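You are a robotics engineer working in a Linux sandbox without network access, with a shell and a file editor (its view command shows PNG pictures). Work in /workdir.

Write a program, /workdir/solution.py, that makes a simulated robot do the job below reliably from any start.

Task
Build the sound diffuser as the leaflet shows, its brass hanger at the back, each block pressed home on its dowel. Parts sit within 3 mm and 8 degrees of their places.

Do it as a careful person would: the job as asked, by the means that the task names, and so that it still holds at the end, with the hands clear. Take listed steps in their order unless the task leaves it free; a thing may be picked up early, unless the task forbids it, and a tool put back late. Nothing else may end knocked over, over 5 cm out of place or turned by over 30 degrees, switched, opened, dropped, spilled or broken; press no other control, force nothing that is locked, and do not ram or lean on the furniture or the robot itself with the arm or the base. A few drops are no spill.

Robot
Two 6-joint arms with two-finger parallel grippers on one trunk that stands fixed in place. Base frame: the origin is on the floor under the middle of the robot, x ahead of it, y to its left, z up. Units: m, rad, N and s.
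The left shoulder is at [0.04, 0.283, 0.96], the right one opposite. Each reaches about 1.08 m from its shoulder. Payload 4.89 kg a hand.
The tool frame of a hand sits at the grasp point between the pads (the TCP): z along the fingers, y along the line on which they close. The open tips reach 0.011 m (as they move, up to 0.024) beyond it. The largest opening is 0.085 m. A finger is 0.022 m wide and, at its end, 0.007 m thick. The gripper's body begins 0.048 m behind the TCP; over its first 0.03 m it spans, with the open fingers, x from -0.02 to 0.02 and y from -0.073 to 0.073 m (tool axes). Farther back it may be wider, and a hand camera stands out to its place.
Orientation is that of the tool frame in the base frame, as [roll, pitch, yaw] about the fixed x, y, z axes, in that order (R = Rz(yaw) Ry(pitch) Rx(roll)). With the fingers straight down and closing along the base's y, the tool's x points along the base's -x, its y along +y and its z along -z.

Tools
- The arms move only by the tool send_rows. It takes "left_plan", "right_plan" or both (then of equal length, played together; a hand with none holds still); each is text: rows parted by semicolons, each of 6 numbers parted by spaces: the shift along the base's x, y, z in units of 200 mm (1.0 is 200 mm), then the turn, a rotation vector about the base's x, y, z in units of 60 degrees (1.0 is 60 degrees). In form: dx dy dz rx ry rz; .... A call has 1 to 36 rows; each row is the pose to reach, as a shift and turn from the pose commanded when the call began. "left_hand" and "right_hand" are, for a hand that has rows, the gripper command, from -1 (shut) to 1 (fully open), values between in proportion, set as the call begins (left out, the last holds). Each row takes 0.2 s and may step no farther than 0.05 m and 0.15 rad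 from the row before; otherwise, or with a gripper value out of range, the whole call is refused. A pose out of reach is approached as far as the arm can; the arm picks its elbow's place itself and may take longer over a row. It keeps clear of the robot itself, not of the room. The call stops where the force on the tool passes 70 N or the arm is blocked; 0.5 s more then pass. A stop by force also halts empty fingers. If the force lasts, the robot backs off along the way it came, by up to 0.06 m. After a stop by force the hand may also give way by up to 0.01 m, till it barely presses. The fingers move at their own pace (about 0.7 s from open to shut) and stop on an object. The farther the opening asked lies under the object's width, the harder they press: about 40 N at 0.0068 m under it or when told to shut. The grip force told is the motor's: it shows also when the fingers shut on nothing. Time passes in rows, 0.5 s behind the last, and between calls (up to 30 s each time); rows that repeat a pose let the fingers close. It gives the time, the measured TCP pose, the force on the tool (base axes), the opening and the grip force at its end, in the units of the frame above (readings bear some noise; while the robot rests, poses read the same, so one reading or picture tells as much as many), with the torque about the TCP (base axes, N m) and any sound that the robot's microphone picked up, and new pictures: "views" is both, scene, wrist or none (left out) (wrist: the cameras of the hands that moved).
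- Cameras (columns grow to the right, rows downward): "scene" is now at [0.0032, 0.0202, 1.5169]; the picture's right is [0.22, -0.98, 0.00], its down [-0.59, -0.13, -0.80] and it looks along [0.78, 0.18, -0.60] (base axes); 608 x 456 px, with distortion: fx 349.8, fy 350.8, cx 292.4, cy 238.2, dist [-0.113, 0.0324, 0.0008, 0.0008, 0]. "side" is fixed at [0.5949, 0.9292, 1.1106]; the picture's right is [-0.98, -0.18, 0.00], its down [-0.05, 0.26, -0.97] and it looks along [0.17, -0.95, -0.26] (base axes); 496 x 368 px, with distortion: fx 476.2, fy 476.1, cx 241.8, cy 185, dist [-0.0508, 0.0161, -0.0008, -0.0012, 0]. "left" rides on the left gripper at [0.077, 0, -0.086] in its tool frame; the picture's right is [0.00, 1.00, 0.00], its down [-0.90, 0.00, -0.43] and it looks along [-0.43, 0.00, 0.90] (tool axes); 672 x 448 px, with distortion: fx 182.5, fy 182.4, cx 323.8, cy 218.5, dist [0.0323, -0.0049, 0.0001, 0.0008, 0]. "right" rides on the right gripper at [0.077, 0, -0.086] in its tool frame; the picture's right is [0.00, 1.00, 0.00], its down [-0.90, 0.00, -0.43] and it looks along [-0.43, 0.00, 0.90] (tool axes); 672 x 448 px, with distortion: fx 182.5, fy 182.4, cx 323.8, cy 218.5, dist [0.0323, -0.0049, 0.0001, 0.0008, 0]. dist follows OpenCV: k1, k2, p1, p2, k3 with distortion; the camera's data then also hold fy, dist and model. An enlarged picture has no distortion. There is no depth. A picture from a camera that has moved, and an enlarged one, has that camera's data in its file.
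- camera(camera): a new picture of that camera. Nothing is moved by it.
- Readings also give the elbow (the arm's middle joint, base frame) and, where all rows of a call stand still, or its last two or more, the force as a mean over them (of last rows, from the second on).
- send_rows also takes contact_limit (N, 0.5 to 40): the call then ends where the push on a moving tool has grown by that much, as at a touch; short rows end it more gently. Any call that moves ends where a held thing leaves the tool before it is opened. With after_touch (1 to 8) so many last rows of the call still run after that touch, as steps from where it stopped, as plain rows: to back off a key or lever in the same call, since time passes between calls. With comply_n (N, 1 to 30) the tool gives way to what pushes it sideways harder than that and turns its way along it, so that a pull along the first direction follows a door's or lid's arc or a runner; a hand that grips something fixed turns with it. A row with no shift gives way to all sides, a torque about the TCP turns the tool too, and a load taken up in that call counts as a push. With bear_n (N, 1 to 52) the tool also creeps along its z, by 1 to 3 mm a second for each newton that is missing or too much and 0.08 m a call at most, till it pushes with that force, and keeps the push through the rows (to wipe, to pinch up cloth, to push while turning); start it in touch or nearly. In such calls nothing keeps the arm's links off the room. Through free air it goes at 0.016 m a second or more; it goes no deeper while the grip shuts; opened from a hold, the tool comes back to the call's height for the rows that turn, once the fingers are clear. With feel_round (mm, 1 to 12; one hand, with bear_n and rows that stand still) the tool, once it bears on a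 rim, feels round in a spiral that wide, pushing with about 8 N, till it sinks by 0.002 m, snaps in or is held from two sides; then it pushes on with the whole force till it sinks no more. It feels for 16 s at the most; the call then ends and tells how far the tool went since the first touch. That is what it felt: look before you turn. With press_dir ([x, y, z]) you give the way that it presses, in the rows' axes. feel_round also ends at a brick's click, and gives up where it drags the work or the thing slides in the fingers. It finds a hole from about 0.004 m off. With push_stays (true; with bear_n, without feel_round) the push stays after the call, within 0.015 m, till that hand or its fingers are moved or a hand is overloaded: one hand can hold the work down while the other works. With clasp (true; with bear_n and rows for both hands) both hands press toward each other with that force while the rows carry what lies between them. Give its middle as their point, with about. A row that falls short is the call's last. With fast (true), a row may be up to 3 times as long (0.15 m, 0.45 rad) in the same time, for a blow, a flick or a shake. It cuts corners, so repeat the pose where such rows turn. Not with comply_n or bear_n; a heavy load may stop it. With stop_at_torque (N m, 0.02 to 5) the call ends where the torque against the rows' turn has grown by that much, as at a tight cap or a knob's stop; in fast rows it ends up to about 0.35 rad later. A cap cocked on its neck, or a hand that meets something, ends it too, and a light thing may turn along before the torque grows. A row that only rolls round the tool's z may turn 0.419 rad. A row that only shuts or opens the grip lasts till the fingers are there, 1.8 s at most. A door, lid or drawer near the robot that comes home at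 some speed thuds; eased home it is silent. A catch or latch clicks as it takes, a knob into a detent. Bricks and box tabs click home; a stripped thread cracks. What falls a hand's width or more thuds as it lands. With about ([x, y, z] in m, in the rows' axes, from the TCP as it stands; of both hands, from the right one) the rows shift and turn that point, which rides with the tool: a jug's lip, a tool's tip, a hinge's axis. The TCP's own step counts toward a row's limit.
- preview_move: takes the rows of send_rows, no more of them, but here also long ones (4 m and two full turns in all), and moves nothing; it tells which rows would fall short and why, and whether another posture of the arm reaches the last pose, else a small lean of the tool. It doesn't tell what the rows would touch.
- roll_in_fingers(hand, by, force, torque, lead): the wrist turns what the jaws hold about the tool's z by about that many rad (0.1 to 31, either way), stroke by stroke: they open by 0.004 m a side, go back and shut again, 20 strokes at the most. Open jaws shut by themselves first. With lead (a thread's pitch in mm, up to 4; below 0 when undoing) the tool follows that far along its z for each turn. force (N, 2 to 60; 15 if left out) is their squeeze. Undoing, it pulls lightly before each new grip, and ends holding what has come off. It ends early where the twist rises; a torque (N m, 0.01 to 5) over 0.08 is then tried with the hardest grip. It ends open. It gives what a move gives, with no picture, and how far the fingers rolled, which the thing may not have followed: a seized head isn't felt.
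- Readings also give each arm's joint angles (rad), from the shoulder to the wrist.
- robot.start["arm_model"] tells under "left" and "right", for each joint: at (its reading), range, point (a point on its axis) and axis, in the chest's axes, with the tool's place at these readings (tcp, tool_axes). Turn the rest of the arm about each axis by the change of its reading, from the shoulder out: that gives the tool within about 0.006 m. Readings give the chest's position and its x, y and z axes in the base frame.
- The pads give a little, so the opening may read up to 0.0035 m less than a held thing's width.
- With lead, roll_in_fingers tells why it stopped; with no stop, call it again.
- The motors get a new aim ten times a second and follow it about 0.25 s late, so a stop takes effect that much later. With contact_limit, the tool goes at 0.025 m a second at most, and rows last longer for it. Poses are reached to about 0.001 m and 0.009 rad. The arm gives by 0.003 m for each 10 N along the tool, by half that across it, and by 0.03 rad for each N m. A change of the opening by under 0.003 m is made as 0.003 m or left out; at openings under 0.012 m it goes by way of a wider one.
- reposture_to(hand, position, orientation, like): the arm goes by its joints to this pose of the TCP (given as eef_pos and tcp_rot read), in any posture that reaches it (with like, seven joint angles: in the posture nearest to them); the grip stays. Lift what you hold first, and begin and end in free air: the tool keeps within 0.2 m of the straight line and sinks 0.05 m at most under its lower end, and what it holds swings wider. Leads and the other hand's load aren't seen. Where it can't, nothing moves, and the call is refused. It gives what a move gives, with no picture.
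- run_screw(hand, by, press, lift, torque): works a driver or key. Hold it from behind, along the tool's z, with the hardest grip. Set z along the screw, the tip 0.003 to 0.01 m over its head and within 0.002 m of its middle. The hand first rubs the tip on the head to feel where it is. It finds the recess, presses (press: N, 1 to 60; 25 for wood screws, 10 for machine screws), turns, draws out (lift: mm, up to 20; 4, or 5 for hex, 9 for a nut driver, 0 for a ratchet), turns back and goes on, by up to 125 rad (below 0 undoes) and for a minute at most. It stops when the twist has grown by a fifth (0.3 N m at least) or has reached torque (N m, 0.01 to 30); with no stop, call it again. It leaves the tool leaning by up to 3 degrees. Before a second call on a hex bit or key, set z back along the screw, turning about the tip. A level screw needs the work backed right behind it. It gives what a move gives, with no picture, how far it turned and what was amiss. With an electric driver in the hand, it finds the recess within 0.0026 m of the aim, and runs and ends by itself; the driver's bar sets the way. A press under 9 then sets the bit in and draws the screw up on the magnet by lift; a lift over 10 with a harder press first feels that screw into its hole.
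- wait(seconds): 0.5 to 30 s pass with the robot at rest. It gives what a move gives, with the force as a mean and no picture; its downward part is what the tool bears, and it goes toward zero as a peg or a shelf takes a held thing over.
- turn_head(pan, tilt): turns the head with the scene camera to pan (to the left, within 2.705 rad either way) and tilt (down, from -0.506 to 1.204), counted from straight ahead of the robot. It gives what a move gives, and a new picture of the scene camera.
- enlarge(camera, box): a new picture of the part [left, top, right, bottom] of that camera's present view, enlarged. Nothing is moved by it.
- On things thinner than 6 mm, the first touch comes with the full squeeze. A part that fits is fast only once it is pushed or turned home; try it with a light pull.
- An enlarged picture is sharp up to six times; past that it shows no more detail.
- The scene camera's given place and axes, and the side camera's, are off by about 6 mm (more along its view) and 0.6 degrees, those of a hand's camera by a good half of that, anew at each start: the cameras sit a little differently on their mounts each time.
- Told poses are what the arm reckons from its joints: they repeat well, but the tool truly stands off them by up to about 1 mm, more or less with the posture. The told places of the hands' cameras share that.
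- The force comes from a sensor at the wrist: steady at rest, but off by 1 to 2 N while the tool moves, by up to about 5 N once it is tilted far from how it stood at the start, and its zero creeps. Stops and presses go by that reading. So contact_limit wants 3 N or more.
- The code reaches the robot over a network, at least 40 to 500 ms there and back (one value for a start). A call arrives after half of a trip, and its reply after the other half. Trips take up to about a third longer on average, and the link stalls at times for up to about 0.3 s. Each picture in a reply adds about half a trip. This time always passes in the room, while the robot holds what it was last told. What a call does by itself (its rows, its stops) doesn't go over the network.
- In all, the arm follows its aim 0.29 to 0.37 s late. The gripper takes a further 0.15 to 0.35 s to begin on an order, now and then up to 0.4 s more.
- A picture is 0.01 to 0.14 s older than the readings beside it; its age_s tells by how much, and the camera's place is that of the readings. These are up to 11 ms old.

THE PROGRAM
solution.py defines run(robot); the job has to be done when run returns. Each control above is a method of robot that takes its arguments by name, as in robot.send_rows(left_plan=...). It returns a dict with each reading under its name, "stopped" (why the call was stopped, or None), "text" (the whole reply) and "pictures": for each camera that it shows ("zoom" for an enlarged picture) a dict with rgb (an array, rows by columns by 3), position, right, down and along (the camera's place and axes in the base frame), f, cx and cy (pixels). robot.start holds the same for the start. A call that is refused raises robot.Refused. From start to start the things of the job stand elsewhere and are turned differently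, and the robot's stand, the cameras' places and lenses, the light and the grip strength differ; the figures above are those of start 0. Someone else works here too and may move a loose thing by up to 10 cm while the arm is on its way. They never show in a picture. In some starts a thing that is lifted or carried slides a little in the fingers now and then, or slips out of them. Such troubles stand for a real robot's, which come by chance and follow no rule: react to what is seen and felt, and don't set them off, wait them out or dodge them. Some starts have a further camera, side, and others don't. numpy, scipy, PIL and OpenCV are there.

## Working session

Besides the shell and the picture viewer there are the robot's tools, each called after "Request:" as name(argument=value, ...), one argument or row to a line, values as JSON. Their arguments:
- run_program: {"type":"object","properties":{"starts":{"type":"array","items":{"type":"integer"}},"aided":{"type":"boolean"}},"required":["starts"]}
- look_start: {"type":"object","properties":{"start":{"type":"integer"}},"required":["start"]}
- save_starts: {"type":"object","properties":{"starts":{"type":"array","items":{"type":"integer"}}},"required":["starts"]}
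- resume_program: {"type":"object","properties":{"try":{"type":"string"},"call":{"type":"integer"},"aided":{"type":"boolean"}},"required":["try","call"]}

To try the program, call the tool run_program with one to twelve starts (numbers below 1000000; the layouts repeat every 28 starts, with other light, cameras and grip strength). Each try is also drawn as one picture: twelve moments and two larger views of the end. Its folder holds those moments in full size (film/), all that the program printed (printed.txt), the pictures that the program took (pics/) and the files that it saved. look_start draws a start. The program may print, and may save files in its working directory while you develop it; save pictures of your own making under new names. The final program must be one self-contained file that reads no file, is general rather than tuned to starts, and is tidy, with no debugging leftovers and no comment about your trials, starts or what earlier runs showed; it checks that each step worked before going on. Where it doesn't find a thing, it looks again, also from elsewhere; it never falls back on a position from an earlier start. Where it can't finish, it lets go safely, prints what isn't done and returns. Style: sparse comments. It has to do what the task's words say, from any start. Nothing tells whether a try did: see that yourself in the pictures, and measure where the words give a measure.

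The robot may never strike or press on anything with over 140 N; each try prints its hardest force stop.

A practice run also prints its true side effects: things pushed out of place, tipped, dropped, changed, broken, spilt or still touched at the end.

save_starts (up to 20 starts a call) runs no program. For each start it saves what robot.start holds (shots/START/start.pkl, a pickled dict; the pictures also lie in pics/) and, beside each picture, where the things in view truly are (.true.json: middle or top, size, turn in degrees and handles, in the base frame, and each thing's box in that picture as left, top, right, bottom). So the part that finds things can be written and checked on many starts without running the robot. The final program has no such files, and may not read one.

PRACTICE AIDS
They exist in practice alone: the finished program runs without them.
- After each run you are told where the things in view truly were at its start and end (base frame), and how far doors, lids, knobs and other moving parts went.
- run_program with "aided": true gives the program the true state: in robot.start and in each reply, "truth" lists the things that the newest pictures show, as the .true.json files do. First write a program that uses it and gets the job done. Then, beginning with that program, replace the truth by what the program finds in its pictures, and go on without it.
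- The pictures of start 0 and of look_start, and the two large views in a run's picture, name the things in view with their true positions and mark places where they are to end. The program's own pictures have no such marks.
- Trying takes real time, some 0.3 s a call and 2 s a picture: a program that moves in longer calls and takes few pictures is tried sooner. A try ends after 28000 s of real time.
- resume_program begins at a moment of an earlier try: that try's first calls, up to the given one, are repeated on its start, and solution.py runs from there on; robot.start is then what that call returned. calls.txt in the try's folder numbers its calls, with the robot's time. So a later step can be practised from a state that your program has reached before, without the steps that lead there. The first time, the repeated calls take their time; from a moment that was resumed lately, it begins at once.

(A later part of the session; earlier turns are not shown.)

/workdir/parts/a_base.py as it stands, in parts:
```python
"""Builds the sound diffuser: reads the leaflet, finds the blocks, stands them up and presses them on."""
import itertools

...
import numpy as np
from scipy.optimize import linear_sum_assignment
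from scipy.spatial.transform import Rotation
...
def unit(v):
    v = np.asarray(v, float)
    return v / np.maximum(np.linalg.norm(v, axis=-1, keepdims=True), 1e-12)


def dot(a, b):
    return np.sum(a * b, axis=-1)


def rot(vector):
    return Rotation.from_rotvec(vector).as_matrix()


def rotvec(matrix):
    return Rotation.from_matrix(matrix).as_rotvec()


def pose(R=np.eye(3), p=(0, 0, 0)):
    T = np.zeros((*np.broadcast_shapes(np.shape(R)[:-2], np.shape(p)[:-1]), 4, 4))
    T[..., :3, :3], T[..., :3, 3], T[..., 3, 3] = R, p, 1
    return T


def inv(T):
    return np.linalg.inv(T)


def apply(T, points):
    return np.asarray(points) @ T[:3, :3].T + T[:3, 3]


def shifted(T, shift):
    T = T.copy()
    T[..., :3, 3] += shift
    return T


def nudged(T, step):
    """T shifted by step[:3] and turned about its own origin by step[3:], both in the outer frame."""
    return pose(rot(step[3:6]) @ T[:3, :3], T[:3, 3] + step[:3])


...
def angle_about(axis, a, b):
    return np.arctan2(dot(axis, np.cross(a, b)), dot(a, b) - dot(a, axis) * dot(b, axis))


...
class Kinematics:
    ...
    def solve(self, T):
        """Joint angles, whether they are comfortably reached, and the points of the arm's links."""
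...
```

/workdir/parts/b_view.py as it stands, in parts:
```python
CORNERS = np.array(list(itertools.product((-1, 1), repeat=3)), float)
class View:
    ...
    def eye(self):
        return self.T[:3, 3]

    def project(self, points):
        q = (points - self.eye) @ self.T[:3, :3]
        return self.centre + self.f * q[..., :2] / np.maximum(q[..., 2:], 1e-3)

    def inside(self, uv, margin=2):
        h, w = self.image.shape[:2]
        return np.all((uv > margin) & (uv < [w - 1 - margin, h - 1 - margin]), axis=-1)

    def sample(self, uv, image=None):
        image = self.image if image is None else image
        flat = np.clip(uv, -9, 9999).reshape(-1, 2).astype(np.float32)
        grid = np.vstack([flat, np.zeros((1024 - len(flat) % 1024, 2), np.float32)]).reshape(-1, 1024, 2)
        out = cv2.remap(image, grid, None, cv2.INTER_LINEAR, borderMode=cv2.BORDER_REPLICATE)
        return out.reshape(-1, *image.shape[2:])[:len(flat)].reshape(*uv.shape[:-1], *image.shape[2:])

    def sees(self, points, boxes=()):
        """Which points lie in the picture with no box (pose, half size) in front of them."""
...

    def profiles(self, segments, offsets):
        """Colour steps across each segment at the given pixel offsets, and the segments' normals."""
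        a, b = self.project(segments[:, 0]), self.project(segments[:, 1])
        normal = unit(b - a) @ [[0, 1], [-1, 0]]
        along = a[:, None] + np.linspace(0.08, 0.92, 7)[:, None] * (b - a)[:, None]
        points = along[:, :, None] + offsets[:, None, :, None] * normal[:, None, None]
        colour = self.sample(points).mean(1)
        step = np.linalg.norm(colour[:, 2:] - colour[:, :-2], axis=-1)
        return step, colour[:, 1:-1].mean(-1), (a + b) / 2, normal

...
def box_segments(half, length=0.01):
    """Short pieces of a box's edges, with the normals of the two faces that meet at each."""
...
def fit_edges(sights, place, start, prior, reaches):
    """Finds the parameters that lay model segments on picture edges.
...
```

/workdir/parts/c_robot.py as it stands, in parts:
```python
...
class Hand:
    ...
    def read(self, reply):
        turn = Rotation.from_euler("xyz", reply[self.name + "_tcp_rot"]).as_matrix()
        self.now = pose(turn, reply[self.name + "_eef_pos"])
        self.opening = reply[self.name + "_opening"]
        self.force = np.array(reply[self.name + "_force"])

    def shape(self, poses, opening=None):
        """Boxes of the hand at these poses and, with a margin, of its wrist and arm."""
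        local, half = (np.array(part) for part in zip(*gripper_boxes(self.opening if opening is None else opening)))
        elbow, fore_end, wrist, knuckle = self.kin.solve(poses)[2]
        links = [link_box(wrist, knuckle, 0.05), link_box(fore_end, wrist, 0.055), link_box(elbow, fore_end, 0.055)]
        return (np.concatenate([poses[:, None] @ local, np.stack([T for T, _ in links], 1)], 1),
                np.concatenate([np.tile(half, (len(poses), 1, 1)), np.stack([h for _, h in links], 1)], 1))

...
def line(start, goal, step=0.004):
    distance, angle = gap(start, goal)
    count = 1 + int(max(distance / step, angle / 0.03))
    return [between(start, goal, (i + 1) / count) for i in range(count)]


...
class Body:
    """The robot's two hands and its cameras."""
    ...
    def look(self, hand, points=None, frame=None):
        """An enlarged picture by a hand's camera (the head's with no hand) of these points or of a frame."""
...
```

View /workdir/pics/m.png

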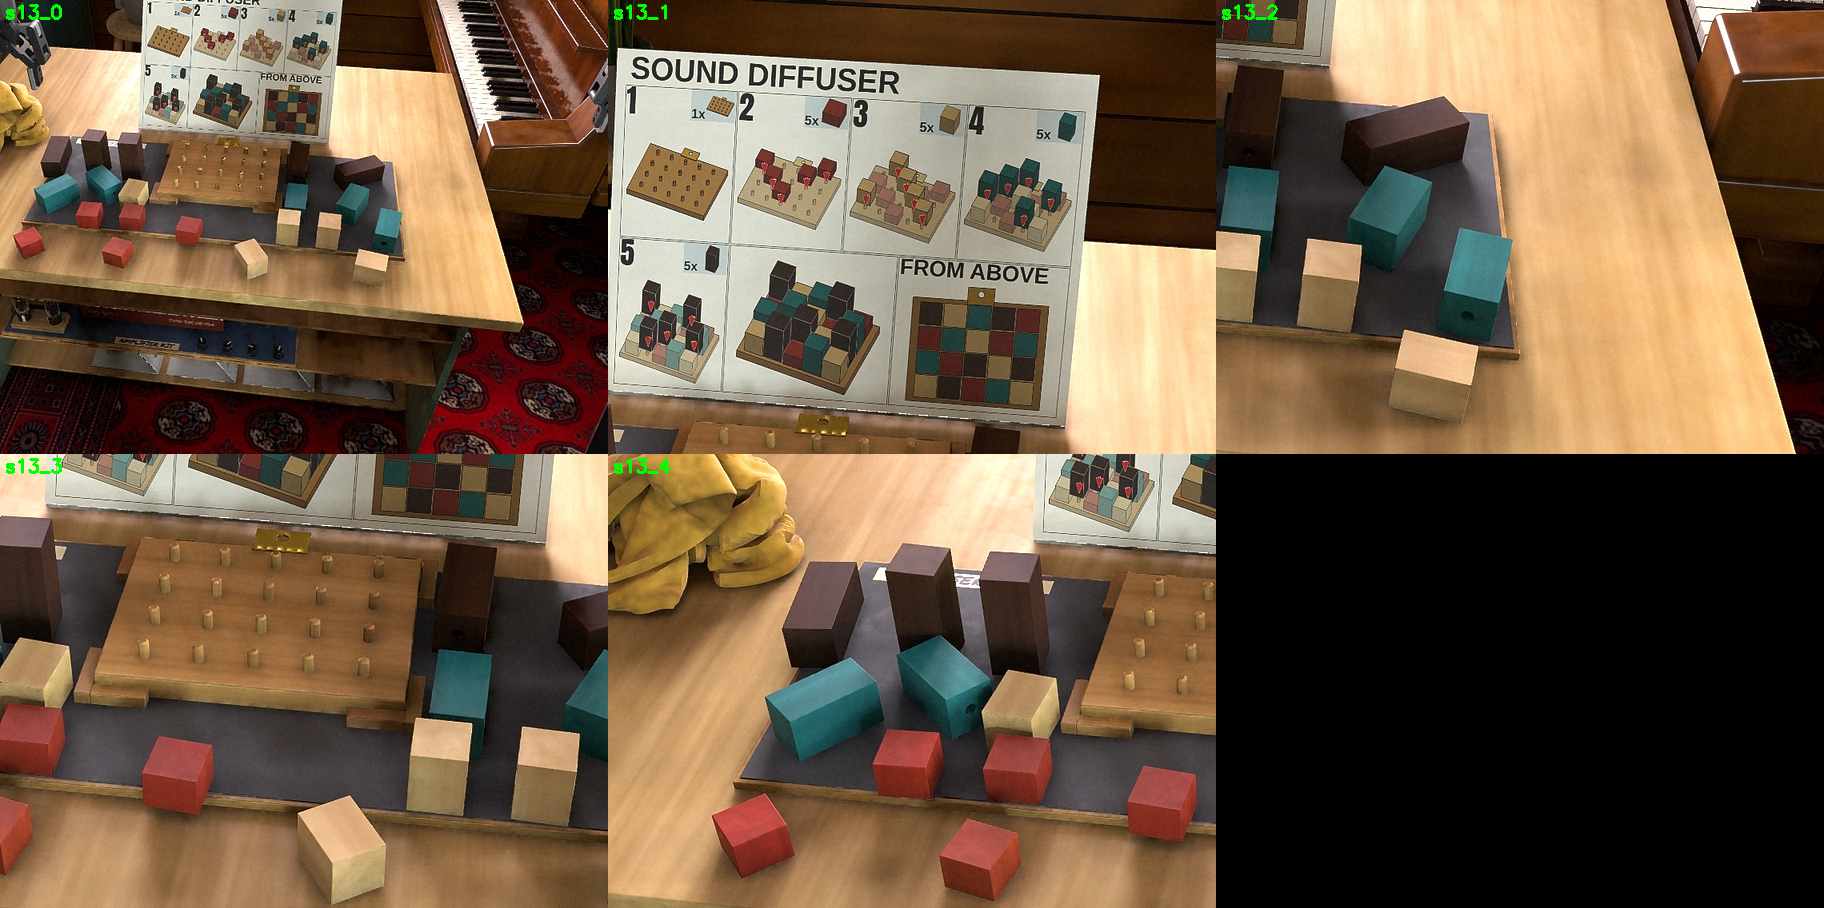

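View /workdir/pics/m2.png

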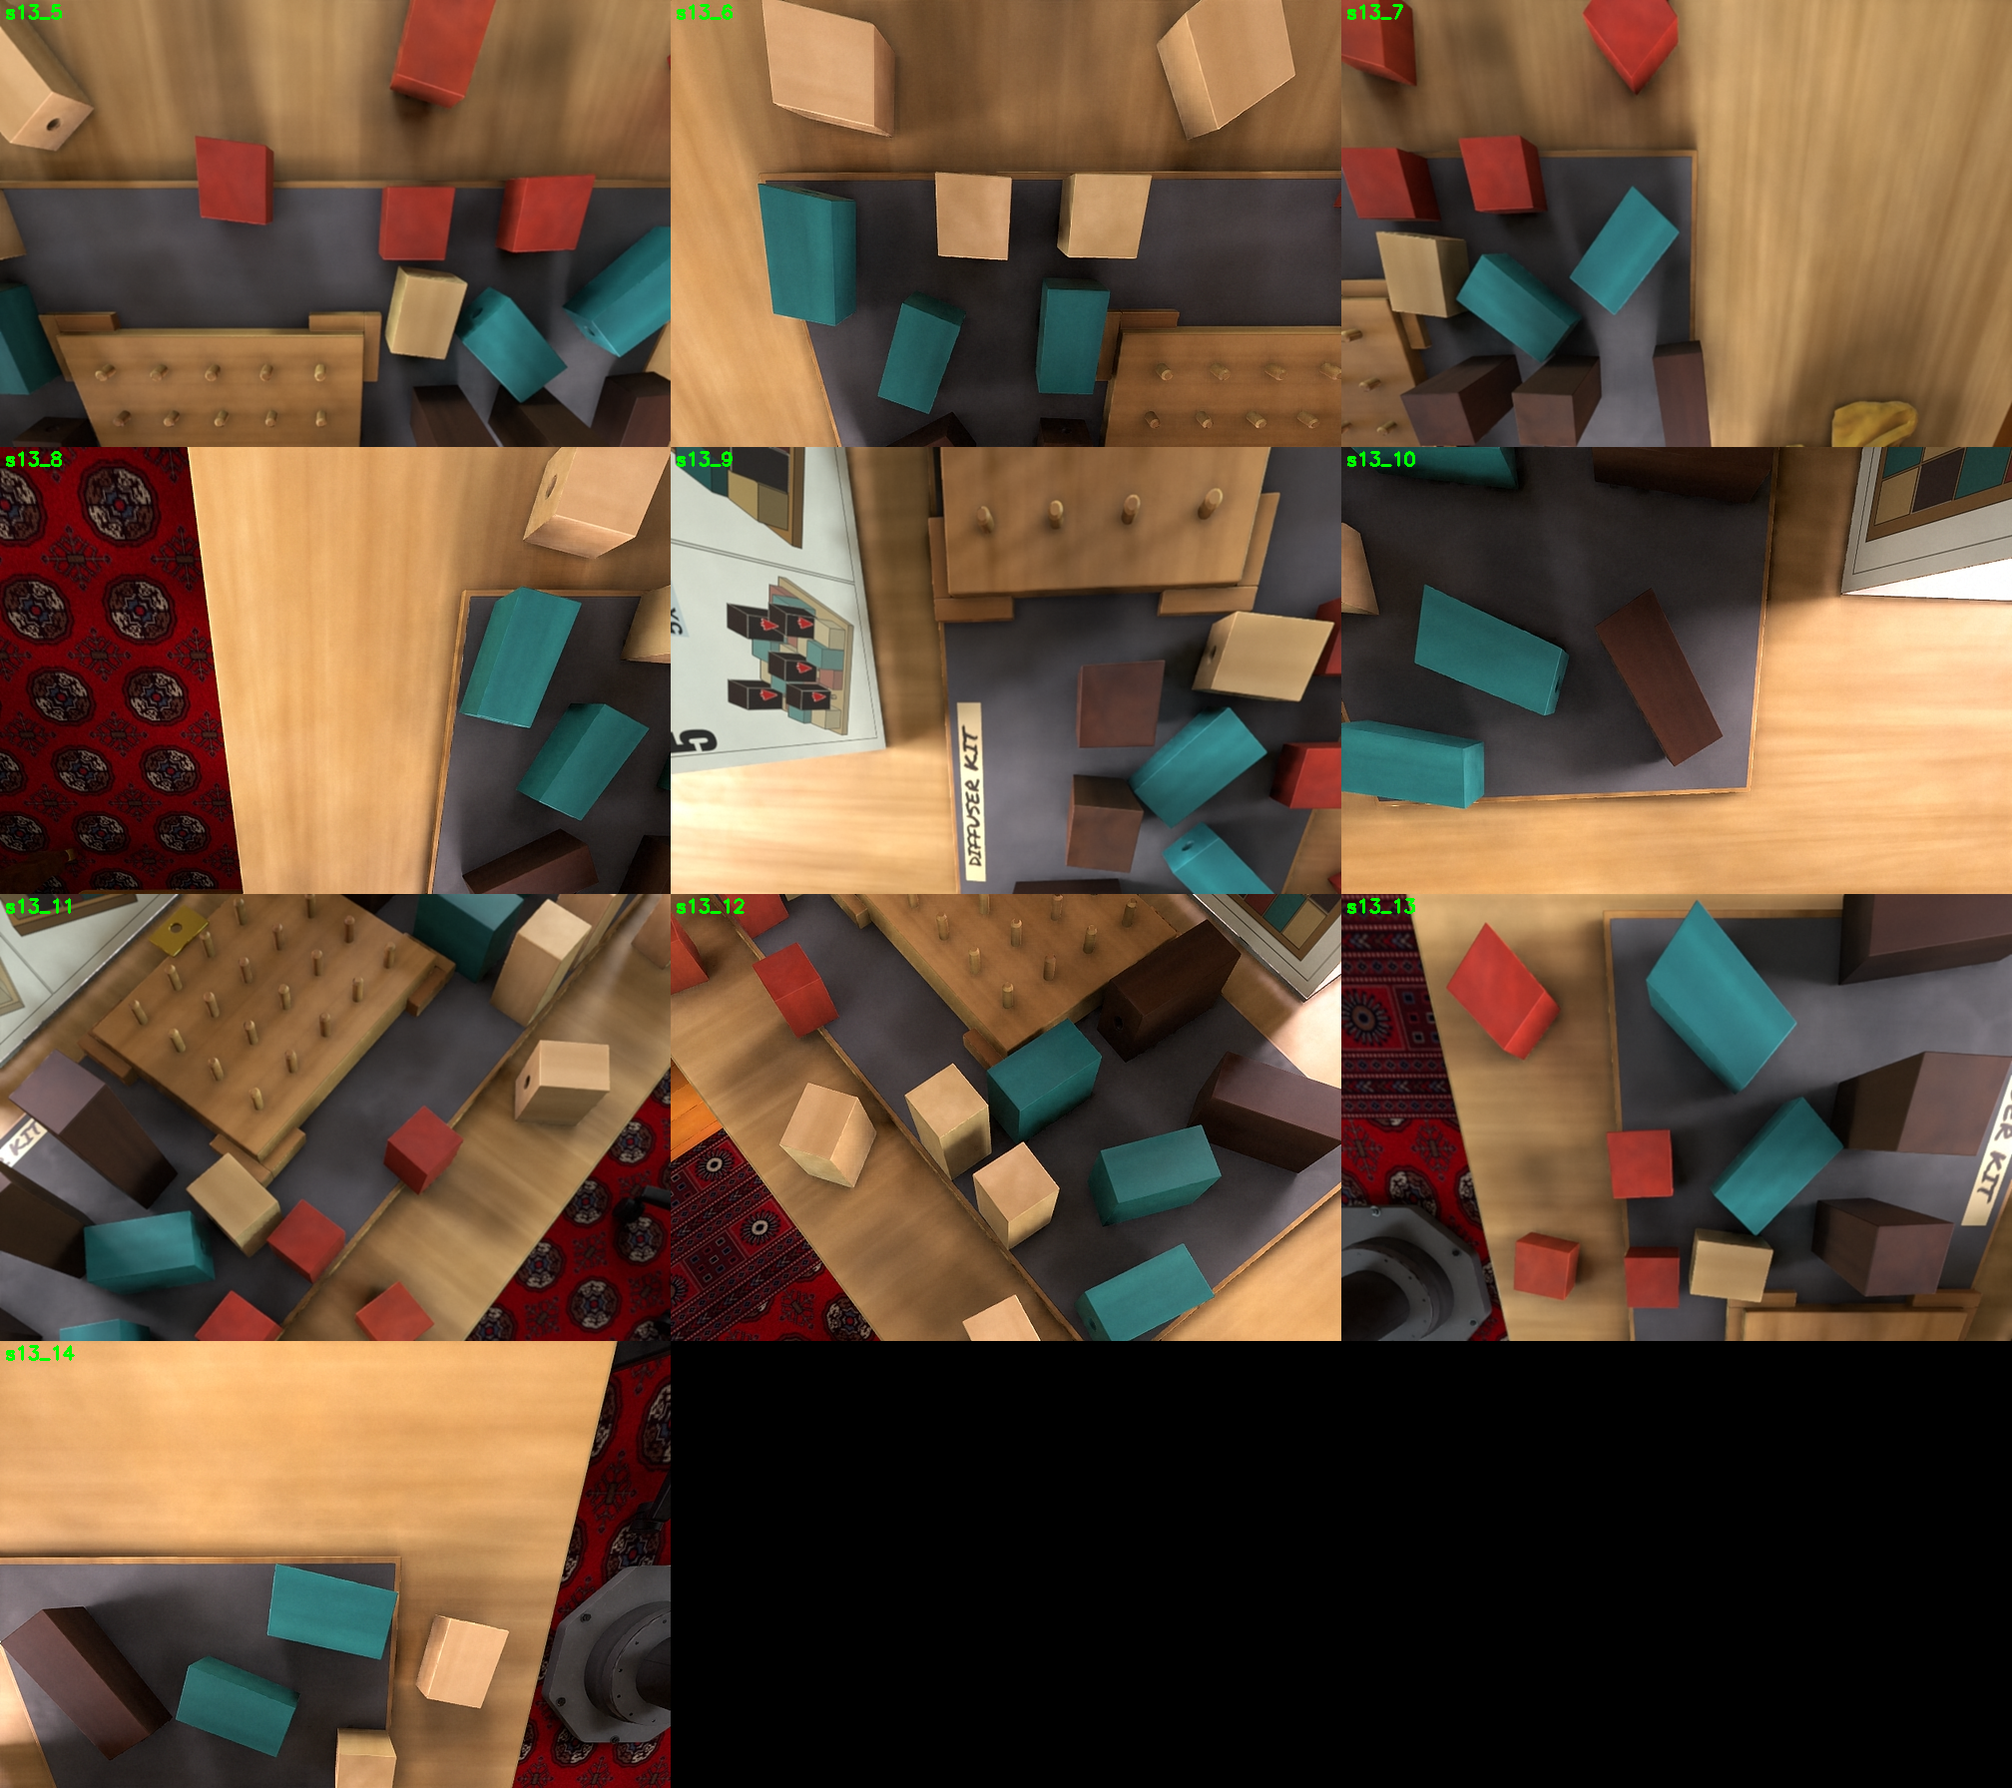

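```bash
cd /workdir; cat > exp/ld.py <<'E'
import pickle,sys,time
import numpy as np
np.set_printoptions(precision=4,suppress=True,linewidth=170)
def build(*names):
    src=''.join(open(f'/workdir/parts/{n}.py').read() for n in names)
    open('/tmp/built.py','w').write(src)
    g={};exec(compile(src,'/tmp/built.py','exec'),g);return g
import glob,os
def allparts(): return sorted(os.path.basename(f)[:-3] for f in glob.glob('/workdir/parts/[a-w]_*.py'))
G=build(*allparts());globals().update({k:v for k,v in G.items() if not k.startswith('__')})
CEN={0:(.89,.05),1:(.94,.05),2:(.89,.1),3:(.94,.05),4:(.94,.1),5:(.89,-.05),6:(.89,.1),7:(.94,0),8:(.94,.1),9:(.94,0),10:(.89,.05),11:(.94,0),12:(.94,.1),13:(.94,.1),14:(.89,-.05),15:(.89,0),16:(.94,.1),17:(.89,.1),18:(.94,-.05),19:(.94,.05),20:(.89,.05),21:(.94,.1),22:(.94,0),23:(.89,0),24:(.89,.05),25:(.89,.1),26:(.89,.1),27:(.89,0)}
STARTS=[0,4,5,8,13,18,22,25]
class Replay:
    def __init__(s,L): s.start=L[0][2]
    def enlarge(s,**k): return s.next
def load(run):
    L=pickle.load(open(f'/workdir/runs/{run}/log.pkl','rb'))
    r=Replay(L);b=Body(r);V=[]
    for n,k,rep in L:
        if 'left_eef_pos' in rep:
            for h in b.hands: h.read(rep)
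        if n=='enlarge':
            r.next=rep;h={'left':b.hands[0],'right':b.hands[1]}.get(k['camera'])
            V.append(b.look(h,frame=k['box']))
    return b,V,L
def bgr(im): return np.clip(im[...,::-1],0,255).astype(np.uint8).copy()
def draw(im,view,segs,col=(0,255,0),k=1):
    for a,b in view.project(np.asarray(segs)):
        if max(abs(a).max(),abs(b).max())<5000: cv2.line(im,tuple(((a+.5)*k*16-8).astype(int)),tuple(((b+.5)*k*16-8).astype(int)),col,1,cv2.LINE_AA,4)
def montage(path,ims,cols):
    H=max(i.shape[0] for i in ims);W=max(i.shape[1] for i in ims)
    M=np.zeros((-(-len(ims)//cols)*H,cols*W,3),np.uint8)
    for k,i in enumerate(ims): M[k//cols*H:k//cols*H+i.shape[0],k%cols*W:k%cols*W+i.shape[1]]=i if i.ndim==3 else i[...,None]
    cv2.imwrite(path,M)
E
cat > /tmp/t.py <<'E'
sys_path=__import__('sys').path.insert(0,'/workdir/exp')
from ld import *
ims=[]
for s in (0,5,13,22):
    b,V,L=load(f'008_start{s}')
    xs=np.arange(1.25,.55,-.002);ys=np.arange(.6,-.6,-.002)
    P=np.stack([*np.meshgrid(xs,ys,indexing='ij'),np.full((len(xs),len(ys)),.772)],-1)
    ims.append(bgr(V[0].sample(V[0].project(P))))
montage('pics/m.png',ims,2)
b,V,L=load('008_start13')
cv2.imwrite('pics/m2.png',np.hstack([cv2.resize(bgr(V[9].image[20:160,290:580]),None,fx=2.5,fy=2.5,interpolation=cv2.INTER_CUBIC),cv2.resize(bgr(V[3].image[70:210,130:420]),None,fx=2.5,fy=2.5,interpolation=cv2.INTER_CUBIC)]))
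E
python /tmp/t.py
```

```text
(no output)
```

View /workdir/pics/m.png

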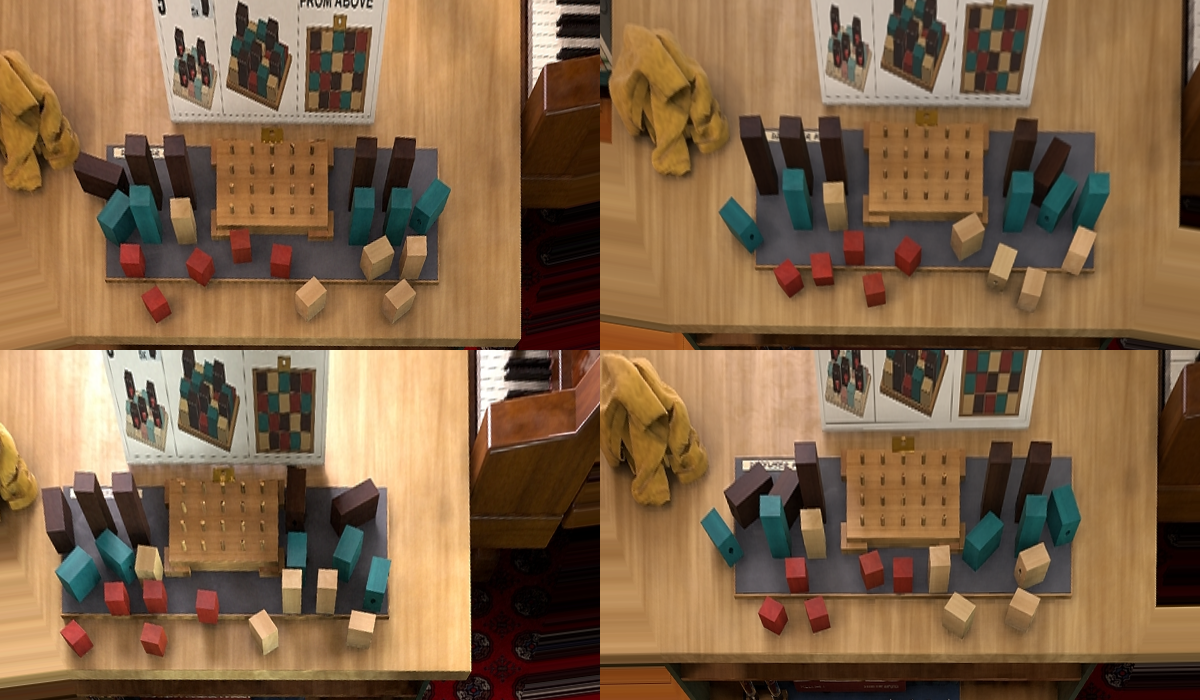

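View /workdir/pics/m2.png

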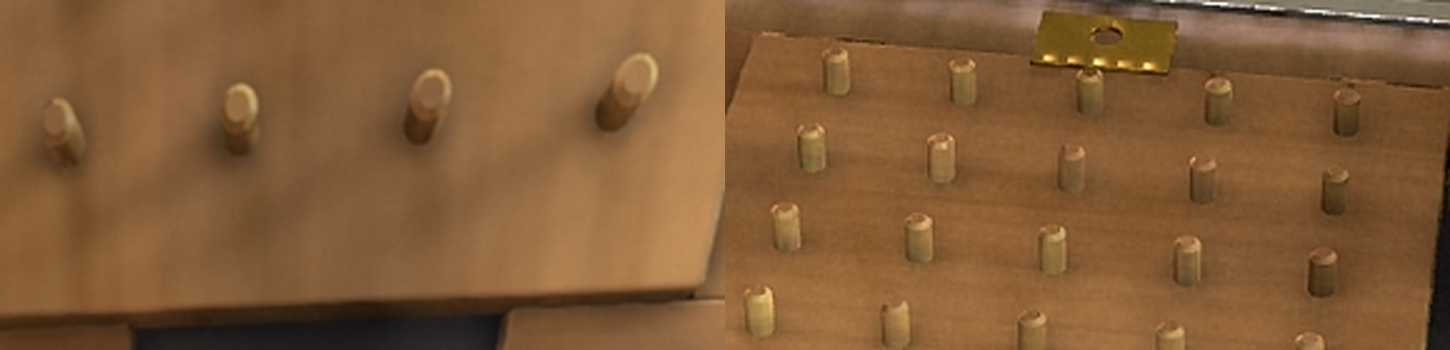

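```bash
cd /workdir; cat > parts/d_board.py <<'E'


PITCH, DOWEL_RADIUS, DOWEL_HEIGHT = 0.04, 0.004, 0.013
DOWELS = np.array([[(1.5 - row) * PITCH, (2 - column) * PITCH, 0] for row in range(4) for column in range(5)])
BOARD_HALF = np.array([0.086, 0.112, 0.009])


def board_segments(eye):
    """Outlines of the dowels and of the board's top, in the board's frame, as seen from the eye."""
    near = unit((eye - DOWELS) * [1, 1, 0])

    def rim(degrees, height, radius=DOWEL_RADIUS):
        angle = np.radians(degrees)
        return DOWELS + radius * (np.cos(angle) * near + np.sin(angle) * np.cross(Z, near)) + height * Z

    pieces = [(rim(side, low), rim(side, low + 0.005)) for side in (90, -90) for low in (0.001, 0.006)]
    pieces += [(rim(a, 0, 0.0041), rim(a + 35, 0, 0.0041)) for a in (-35, 0)]
    segments, normals = box_segments(BOARD_HALF, 0.02)
    top = segments[np.any(normals[..., 2] > 0, axis=1)] - BOARD_HALF[2] * Z
    return np.concatenate([*(np.stack(piece, 1) for piece in pieces), top])


def spot_board(view, guess, span, lifts=(0,), turns=(0,), boxes=()):
    """The board pose near the guess whose dowels lie on small busy spots of the picture, and its score."""
    grey = cv2.GaussianBlur(np.log(view.image.mean(-1) + 20), (0, 0), 0.7)
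    busy = np.hypot(*np.gradient(grey))
    kernel = np.zeros((61, 81), np.float32)
    kernel[::10, ::10] = -1 / 43
    kernel[::20, ::20] = 1 / 20
    steps = np.arange(-round(span / 0.002) - 50, round(span / 0.002) + 51) * 0.002
    grid = np.stack(np.broadcast_arrays(steps[:, None], steps, DOWEL_HEIGHT / 2), -1)
    best = (-1.0, guess)
    for lift, turn in itertools.product(lifts, turns):
        T = nudged(guess, [0, 0, lift, 0, 0, turn])
        points = apply(T, grid)
        uv = view.project(points)
        seen = view.sees(points, boxes) if span < 0.1 else view.inside(uv)
        level = np.log(cv2.GaussianBlur(view.sample(uv, busy), (0, 0), 1.7) + 0.004)
        level = np.clip(level - cv2.blur(level, (20, 20)), -0.4, 0.4) * seen
        score = cv2.filter2D(level, -1, kernel)[50:-50, 50:-50]
        at = np.unravel_index(score.argmax(), score.shape)
        if score[at] > best[0]:
            best = (score[at], T @ pose(p=[*steps[np.add(at, 50)], 0]))
    return best[1], best[0]


def fit_board(view, guess, prior, reaches=(0.003, 0.002, 0.001, 0.001), boxes=()):
    """The board's pose as this view sees it, with its covariance and the number of edges that agree."""
    count = [0]

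    def sights(x):
        T = nudged(guess, x)
        local = board_segments(apply(inv(T), view.eye))
        local = local[view.sees(apply(T, local.mean(1)), boxes)]
        count[0] = len(local)
        return [(view, local, apply(T, local))]

    x, covariance, share = fit_edges(sights, lambda x, v, p: v.project(apply(nudged(guess, x), p)),
                                     np.zeros(6), prior, reaches)
    return nudged(guess, x), covariance, share * count[0]


def calibrate(sightings, guess):
    """The level board pose and the cameras' mounts that best explain (view, board as seen, covariance)."""
    cameras = list(dict.fromkeys(view.hand for view, _, _ in sightings))
    spread = np.r_[1, 1, 1, 1, np.concatenate([np.repeat([0.003, 0.005] if hand else [0.007, 0.008], 3) for hand in cameras])]

    def unpack(x):
        mounts = {hand: nudged(np.eye(4), x[4 + 6 * i:10 + 6 * i]) for i, hand in enumerate(cameras)}
        return nudged(pose(rot(angle_about(Z, X, guess[:3, 0]) * Z), guess[:3, 3]), [*x[:3], 0, 0, x[3]]), mounts

    def misses(x):
        board, mounts = unpack(x)
        out = [x / spread]
        for view, seen, covariance in sightings:
            T = view.T @ inv(view.told @ mounts[view.hand]) @ board
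            miss = np.r_[T[:3, 3] - seen[:3, 3], rotvec(T[:3, :3] @ seen[:3, :3].T)]
            total = 4 * covariance + np.diag(np.repeat([0.0006, 0.0015], 3) ** 2)
            out.append(np.linalg.solve(np.linalg.cholesky(total), miss))
        return np.concatenate(out)

    return unpack(least_squares(misses, np.zeros(len(spread)), x_scale=0.003, loss="soft_l1", f_scale=2).x)
E
sed -i 's/from scipy.optimize import linear_sum_assignment/from scipy.optimize import least_squares, linear_sum_assignment/' parts/a_base.py
cat > /tmp/t.py <<'E'
sys_path=__import__('sys').path.insert(0,'/workdir/exp')
from ld import *
for s in STARTS:
    b,V,L=load(f'008_start{s}');t=time.process_time()
    tr=np.r_[CEN[s],.772]
    def e(T): return np.round((T[:3,3]-tr)*1e3,1),np.round(rotvec(T[:3,:3])*1e3,1)
    T,sc=spot_board(V[0],pose(p=[.85,0,.76]),.36,np.arange(-.08,.081,.04),np.arange(-.24,.25,.08))
    print(s,'scene',*e(T),round(sc,2),round(time.process_time()-t,1))
    T,sc=spot_board(V[3],T,.06,np.arange(-.04,.041,.01),np.arange(-.06,.061,.02))
    T1,cov,n=fit_board(V[3],T,np.repeat([.03,.03],3));print('   zoom',*e(T),round(sc,2),*e(T1),round(n))
    S=[(V[3],T1,cov)]
    T,sc=spot_board(V[11],T,.05,np.arange(-.04,.041,.008),np.arange(-.04,.041,.02))
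    T0,cov,n=fit_board(V[11],T,np.repeat([.02,.02],3));print('   hand',*e(T),round(sc,2),*e(T0),round(n))
    for v in V[5:]:
        T,sc=spot_board(v,pose(p=T0[:3,3]),.012)
        T1,cov,n=fit_board(v,T,np.repeat([.01,.01],3))
        if s==0: print('     ',v.hand.name,*e(T),round(sc,2),*e(T1),round(n))
        if n>25: S.append((v,T1,cov))
    B,M=calibrate(S,T0)
    print('   =>',len(S),*e(B),[np.round(np.r_[m[:3,3],rotvec(m[:3,:3])]*1e3,1) for m in M.values()],round(time.process_time()-t,1))
E
python /tmp/t.py
```

```text
0 scene [  8.   2. -12.] [0. 0. 0.] 0.73 1.1
   zoom [-8.  0. -2.] [0. 0. 0.] 0.73 [-0.6 -0.9 -7.4] [ 30.2 -11.4  12.2] 71
   hand [  0.7  33.8 -10. ] [  0.   0. -20.] 0.66 [-3.9 37.  -4.2] [19.  29.6 -7. ] 69
      left [ 2.1 39.  -4.2] [0. 0. 0.] 0.36 [-0.2 41.3  2.4] [ 2.4  1.9 -5.9] 51
      right [-5.9 39.  -4.2] [0. 0. 0.] 0.34 [-5.8 41.4 -3.9] [-6.9  7.1  6.3] 37
      left [ 8.1 49.  -4.2] [0. 0. 0.] 0.06 [ 7.5 54.4  0.8] [ 1.9  5.6 12.9] 15
      right [-15.9  25.   -4.2] [0. 0. 0.] 0.0 [-15.9  25.   -4.2] [0. 0. 0.] 0
      left [-15.9  33.   -4.2] [0. 0. 0.] 0.05 [-15.9  32.   -5.5] [-0.5  3.9  0.3] 13
      right [-15.9  25.   -4.2] [0. 0. 0.] 0.0 [-15.9  25.   -4.2] [0. 0. 0.] 0
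      left [-3.9 35.  -4.2] [0. 0. 0.] 0.66 [-3.4 36.4 -2.9] [-5.4 14.4 -3.9] 77
      right [ 2.1 49.  -4.2] [0. 0. 0.] 0.35 [-2.4 44.2 -0.1] [-17.4  28.7   6.9] 54
      left [ 6.1 37.  -4.2] [0. 0. 0.] 0.0 [ 2.3 38.3 -5.4] [-0.1 -0.1  0.3] 4
      right [-15.9  25.   -4.2] [0. 0. 0.] 0.0 [-15.9  25.   -4.2] [0. 0. 0.] 0
   => 5 [-2.4 39.   3.6] [ 0.   0.  -3.2] [array([-62. , -26.5,   3.6, -13.2,  19.2,  -8.7]), array([-0.5,  1.9, -2.5,  9.2, -6.1,  0.1]), array([-2.4,  7.1, -1.6,  9.7,  6.5,  9.5])] 10.8
4 scene [-12.  -6.  28.] [0. 0. 0.] 0.71 1.0
   zoom [-4. -6. 18.] [0. 0. 0.] 0.69 [-5.2 -6.2 19.7] [11.1 -1.8 16.7] 65
   hand [-42.9  37.2   2. ] [ 0.  0. 20.] 0.61 [-41.2  35.2   0.7] [-25.3 -12.1  -2.7] 78
   => 5 [-38.5  37.3  -4.4] [0.  0.  1.8] [array([-61.7,  30.1,  -3.7,  -4.7,  11.7,   3.5]), array([-2.1,  1.1,  6.1, -1.4,  1.2, -7.4]), array([ 8. ,  1.2,  1.3, -0.9, -7.6, -7.3])] 10.6
5 scene [ 38.  -6. -12.] [0. 0. 0.] 0.74 1.0
   zoom [12.  -7.5  8. ] [  0.   0. -20.] 0.75 [ 9.5 -9.1 11.3] [ 1.2  5.4 -8.5] 76
   hand [ 2.  42.5 -8. ] [0. 0. 0.] 0.68 [-0.2 44.2 -3.7] [-3.2 27.6  4.2] 80
   => 4 [-0.3 40.8 -1.8] [0.  0.  0.6] [array([-37.3,  23.8,  -4.2,   2.7,  -8.8,  -5.2]), array([ 1.3, -0.5,  2.7,  8.5, -1.4,  4.1]), array([ 1.3, -2.7, -3.3,  2.6, -0.9,  6.2])] 10.3
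8 scene [-28.  34.  28.] [0. 0. 0.] 0.74 1.0
   zoom [-18.   33.8  18. ] [  0.   0. -20.] 0.75 [-8.2 33.5 12.2] [25.6 -9.8 -9.1] 89
   hand [-0.  43.8 -6. ] [0. 0. 0.] 0.72 [ 0.9 45.  -4.5] [29.2 10.7 18.5] 70
   => 5 [  0.6  41.  -14.1] [  0.    0.  -19.9] [array([-24.9,  -1.2,  25. , -12.7,  16.5,  -6.7]), array([-1.5, -1.9, 12.8,  5. , -8.6, 21.1]), array([ -0.2, -11.7,   6. ,  -9.7,  -9.1,  22.5])] 11.4
13 scene [-16.  52. -12.] [0. 0. 0.] 0.67 1.1
   zoom [ -3.8  61.8 -22. ] [  0.   0. -20.] 0.66 [-15.7  60.3 -13. ] [-28.8  19.9 -34.8] 63
   hand [-7.8 53.8 -6. ] [0. 0. 0.] 0.76 [ -3.6  48.8 -11.5] [-15.7 -25.4  -5.8] 65
   => 5 [-0.2 54.4 -7.7] [ 0.  0. 18.] [array([ 62.6,   8.8,   9.6,  19.5, -44.9, -16.1]), array([  1.1,  -0.7,  -5.7,  -5.4,  -2.8, -23.1]), array([ -0.7,   1.2,   1.3,   2.1,   1.6, -12.6])] 11.3
18 scene [ 14. -16. -12.] [0. 0. 0.] 0.72 1.1
   zoom [ 10. -16. -12.] [0. 0. 0.] 0.73 [ 13.4 -17.5 -14.5] [-10.4  -6.6   7.9] 50
   hand [-22.  18. -20.] [0. 0. 0.] 0.6 [-25.9  22.  -14.4] [19.2  2.9 10.3] 43
   => 5 [-22.6  23.6 -37.9] [ 0.  0. -1.] [array([-38.2,  28.5, -12.2,  -7.9,  -4.1,  13.5]), array([-6.3,  1.5, 25.6,  0.2, -0.7,  6.5]), array([11.3, -3. , 24.9,  2.8,  1.8,  7.9])] 11.2
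22 scene [ 36. -10. -12.] [0. 0. 0.] 0.73 0.9
   zoom [  8. -12.   8.] [0. 0. 0.] 0.74 [ 12.1 -13.9   6.6] [-3.5 -1.6 -1.9] 81
   hand [ 8.9 32.  -8. ] [  0.   0. -20.] 0.65 [ 5.2 37.  -2.2] [11.3 19.5  9.3] 77
   => 5 [-1.5 40.9  0.1] [0.  0.  1.9] [array([-46.6,  10.4,  -5.4,  -2.4,  -7. ,   0.6]), array([-0.7,  4.9, -0.9,  3. ,  3.9,  5.5]), array([-0.3,  4.4,  1.4, 21.1, -5.7, -2.9])] 10.6
25 scene [ 14.  42. -12.] [0. 0. 0.] 0.69 1.1
   zoom [ 12.  48. -12.] [0. 0. 0.] 0.66 [ 36.5  52.2 -31.8] [ -7.3 -29.4  -9.5] 71
   hand [ 4.8 86.2 -4. ] [  0.   0. -20.] 0.71 [ 3.9 86.8 -2.9] [-0.4 12.2 -5.8] 75
   => 5 [ 2.2 89.1 -5.8] [ 0.   0.  -0.8] [array([-21.5, -26.5, -37.3, -22. , -17.2,   2.6]), array([ 1.4,  2.2,  7.5,  5.5, -5.9,  0.2]), array([ 4.2, -1. , -3.9, -2. ,  2.8,  5. ])] 10.6
```

```bash
cd /workdir; sed -i 's/8:(.94,.1),9/8:(.94,.15),9/; s/13:(.94,.1)/13:(.94,.15)/; s/25:(.89,.1)/25:(.89,.15)/' exp/ld.py exp/e5.py
cat > /tmp/t.py <<'E'
sys_path=__import__('sys').path.insert(0,'/workdir/exp')
from ld import *
ims=[]
for s in (0,18):
    b,V,L=load(f'008_start{s}')
    tr=np.r_[CEN[s],.772]
    for v in (V[3],V[11]):
        T,sc=spot_board(v,pose(p=tr),.018,np.arange(-.01,.011,.005))
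        T1,cov,n=fit_board(v,T,np.repeat([.01,.01],3))
        print(T1[:3,3]-tr,rotvec(T1[:3,:3]),n)
        uv=v.project(apply(T1,CORNERS*BOARD_HALF));lo=np.maximum(uv.min(0)-5,0).astype(int)
        im=cv2.resize(bgr(v.image),None,fx=3,fy=3,interpolation=cv2.INTER_CUBIC)
        draw(im,v,apply(T1,board_segments(apply(inv(T1),v.eye))),k=3)
        ims.append(im[lo[1]*3:lo[1]*3+600,lo[0]*3:lo[0]*3+900])
montage('pics/m.png',ims,2)
E
python /tmp/t.py
```

```text
[-0.0007 -0.0017 -0.0069] [ 0.009  -0.0211 -0.0012] 78.693375
[-0.0035 -0.0034 -0.0089] [ 0.0025 -0.0146 -0.0065] 50.903923
[ 0.002  -0.0024 -0.0065] [-0.0301 -0.0069 -0.0097] 74.42195
[-0.0002 -0.003  -0.0021] [0.0142 0.0112 0.0005] 80.449234
```

View /workdir/pics/m.png

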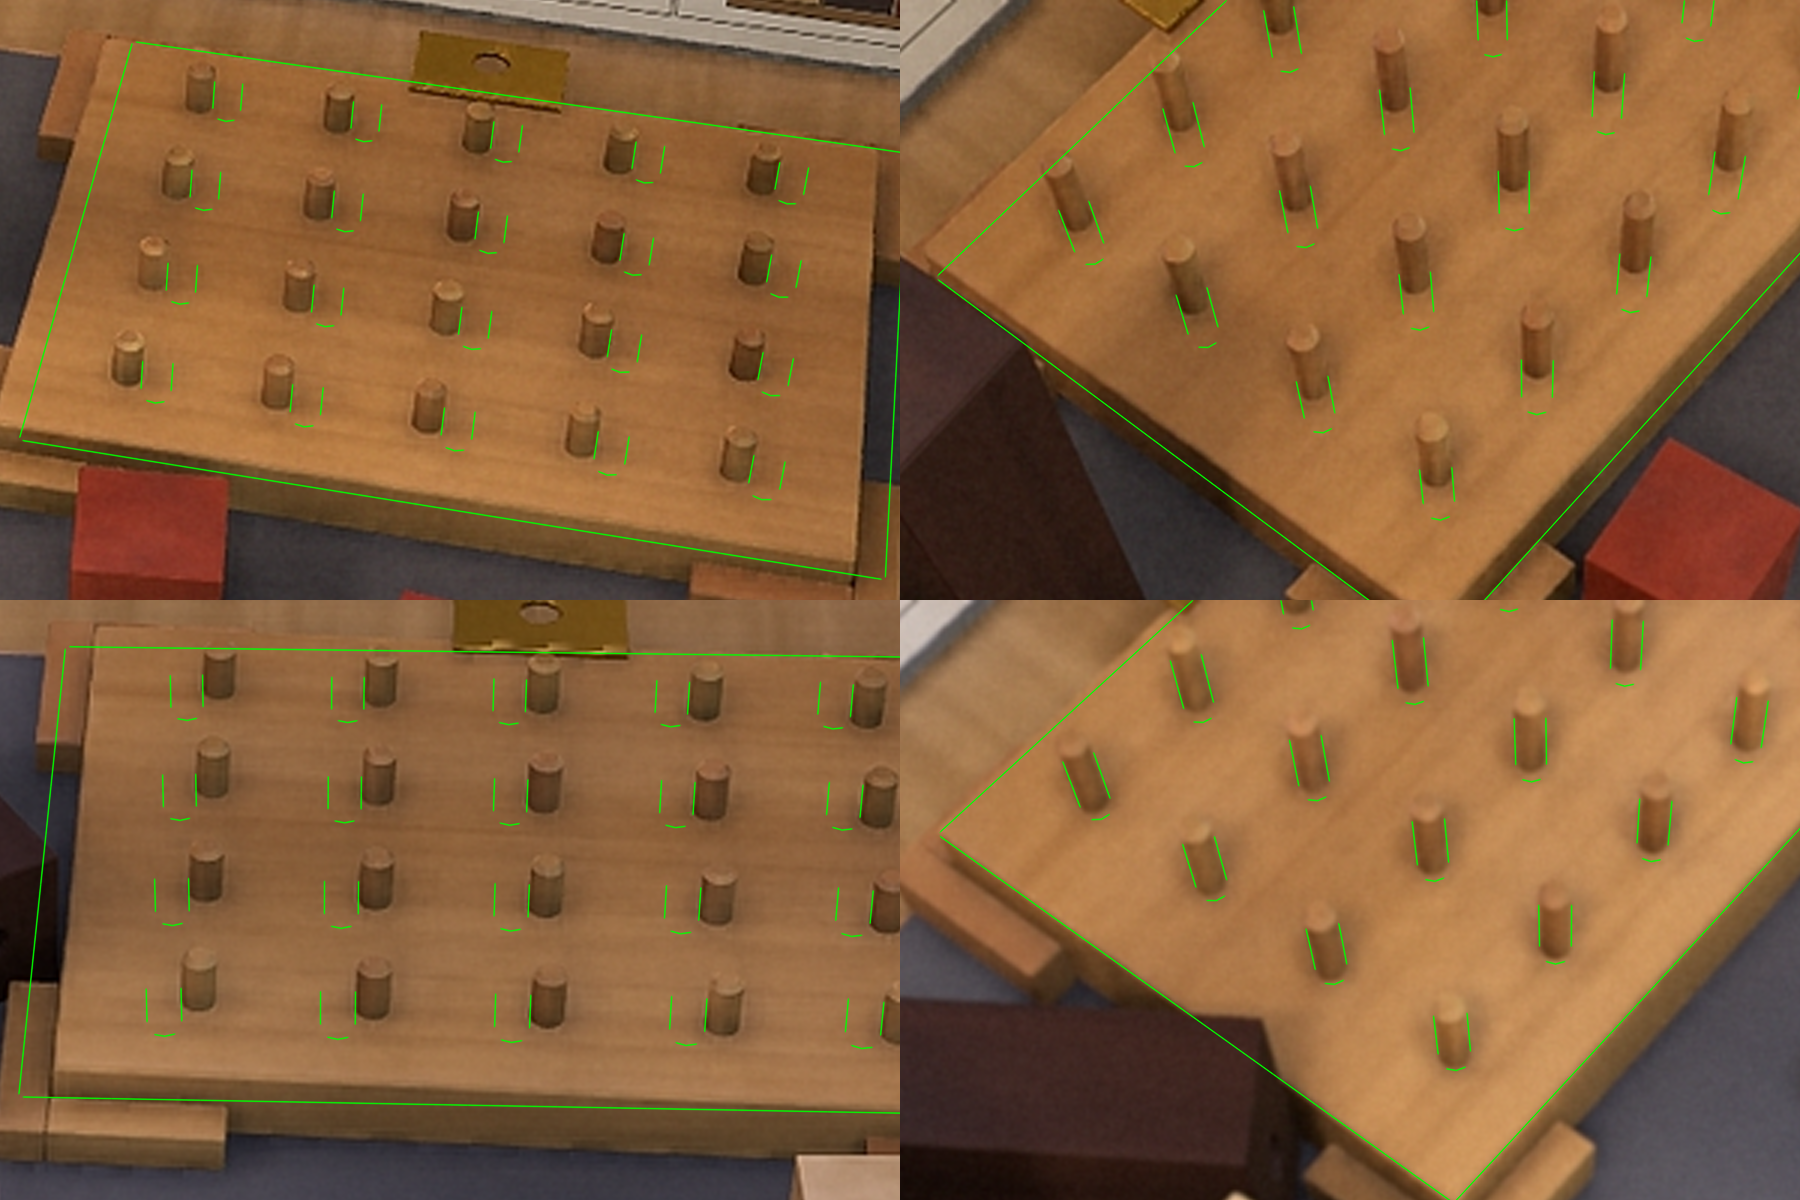

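```bash
cd /workdir; python - <<'E'
s=open('parts/b_view.py').read()
s=s.replace('''    def profiles(self''','''    @functools.cached_property
    def grain(self):
        """The colour structure tensor: its trace and its two oriented parts."""
        down, right = np.gradient(cv2.GaussianBlur(np.log(self.image + 25), (0, 0), 0.7), axis=(0, 1))
        xx, yy, xy = dot(right, right), dot(down, down), dot(right, down)
        return cv2.GaussianBlur(np.stack([xx + yy, xx - yy, 2 * xy], -1), (0, 0), 0.8)

    def edginess(self, points, directions):
        """How well the picture shows an edge of that direction at each point, from -1 to 1."""
        uv = self.project(points)
        along = unit(self.project(points + 0.001 * directions) - uv)
        grain = self.sample(uv, self.grain)
        u, v = along[..., 0], along[..., 1]
        return (grain[..., 1] * (v * v - u * u) - grain[..., 2] * 2 * u * v) / (grain[..., 0] + 0.0005)

    def profiles(self''')
open('parts/b_view.py','w').write(s)
s=open('parts/a_base.py').read()
s=s.replace('import itertools','import functools\nimport itertools')
open('parts/a_base.py','w').write(s)
s=open('parts/d_board.py').read()
s=s.replace('''    pieces += [(rim(a, 0, 0.0041), rim(a + 35, 0, 0.0041)) for a in (-35, 0)]
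''','''    pieces += [(rim(a, 0, 0.0041), rim(a + 35, 0, 0.0041)) for a in (-35, 0)]
    pieces += [(rim(a, DOWEL_HEIGHT, 0.003), rim(a + 35, DOWEL_HEIGHT, 0.003)) for a in (145, 180)]
''')
s=s.replace('''    count = [0]

    def sights''','''    segments = apply(guess, board_segments(apply(inv(guess), view.eye)))
    segments = segments[view.sees(segments.mean(1), boxes)]
    if len(segments) < 20:
        return guess, np.diag(np.square(prior)), 0
    steps = np.arange(-span, span + 1e-6, 0.001)
    shifts = np.array(list(itertools.product(steps, steps))) @ view.T[:3, :2].T
    score = view.edginess(segments.mean(1) + shifts[:, None], unit(segments[:, 1] - segments[:, 0])).mean(1)
    guess, count = shifted(guess, shifts[score.argmax()]), [0]

    def sights''')
s=s.replace("def fit_board(view, guess, prior, reaches=(0.003, 0.002, 0.001, 0.001), boxes=()):","def fit_board(view, guess, prior, span=0.012, reaches=(0.003, 0.002, 0.0015, 0.001, 0.001), boxes=()):")
open('parts/d_board.py','w').write(s)
E
python /tmp/t.py
```

```text
[-0.0003  0.0062 -0.0045] [ 0.0071  0.0018 -0.0005] 182.5603
[-0.0043 -0.0027  0.0006] [ 0.0027 -0.0008 -0.0044] 111.76952
[ 0.0023 -0.0102 -0.0028] [ 0.0084  0.0016 -0.0103] 174.6173
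[-0.0007 -0.0025  0.0007] [-0.001   0.0026  0.001 ] 110.303024
```

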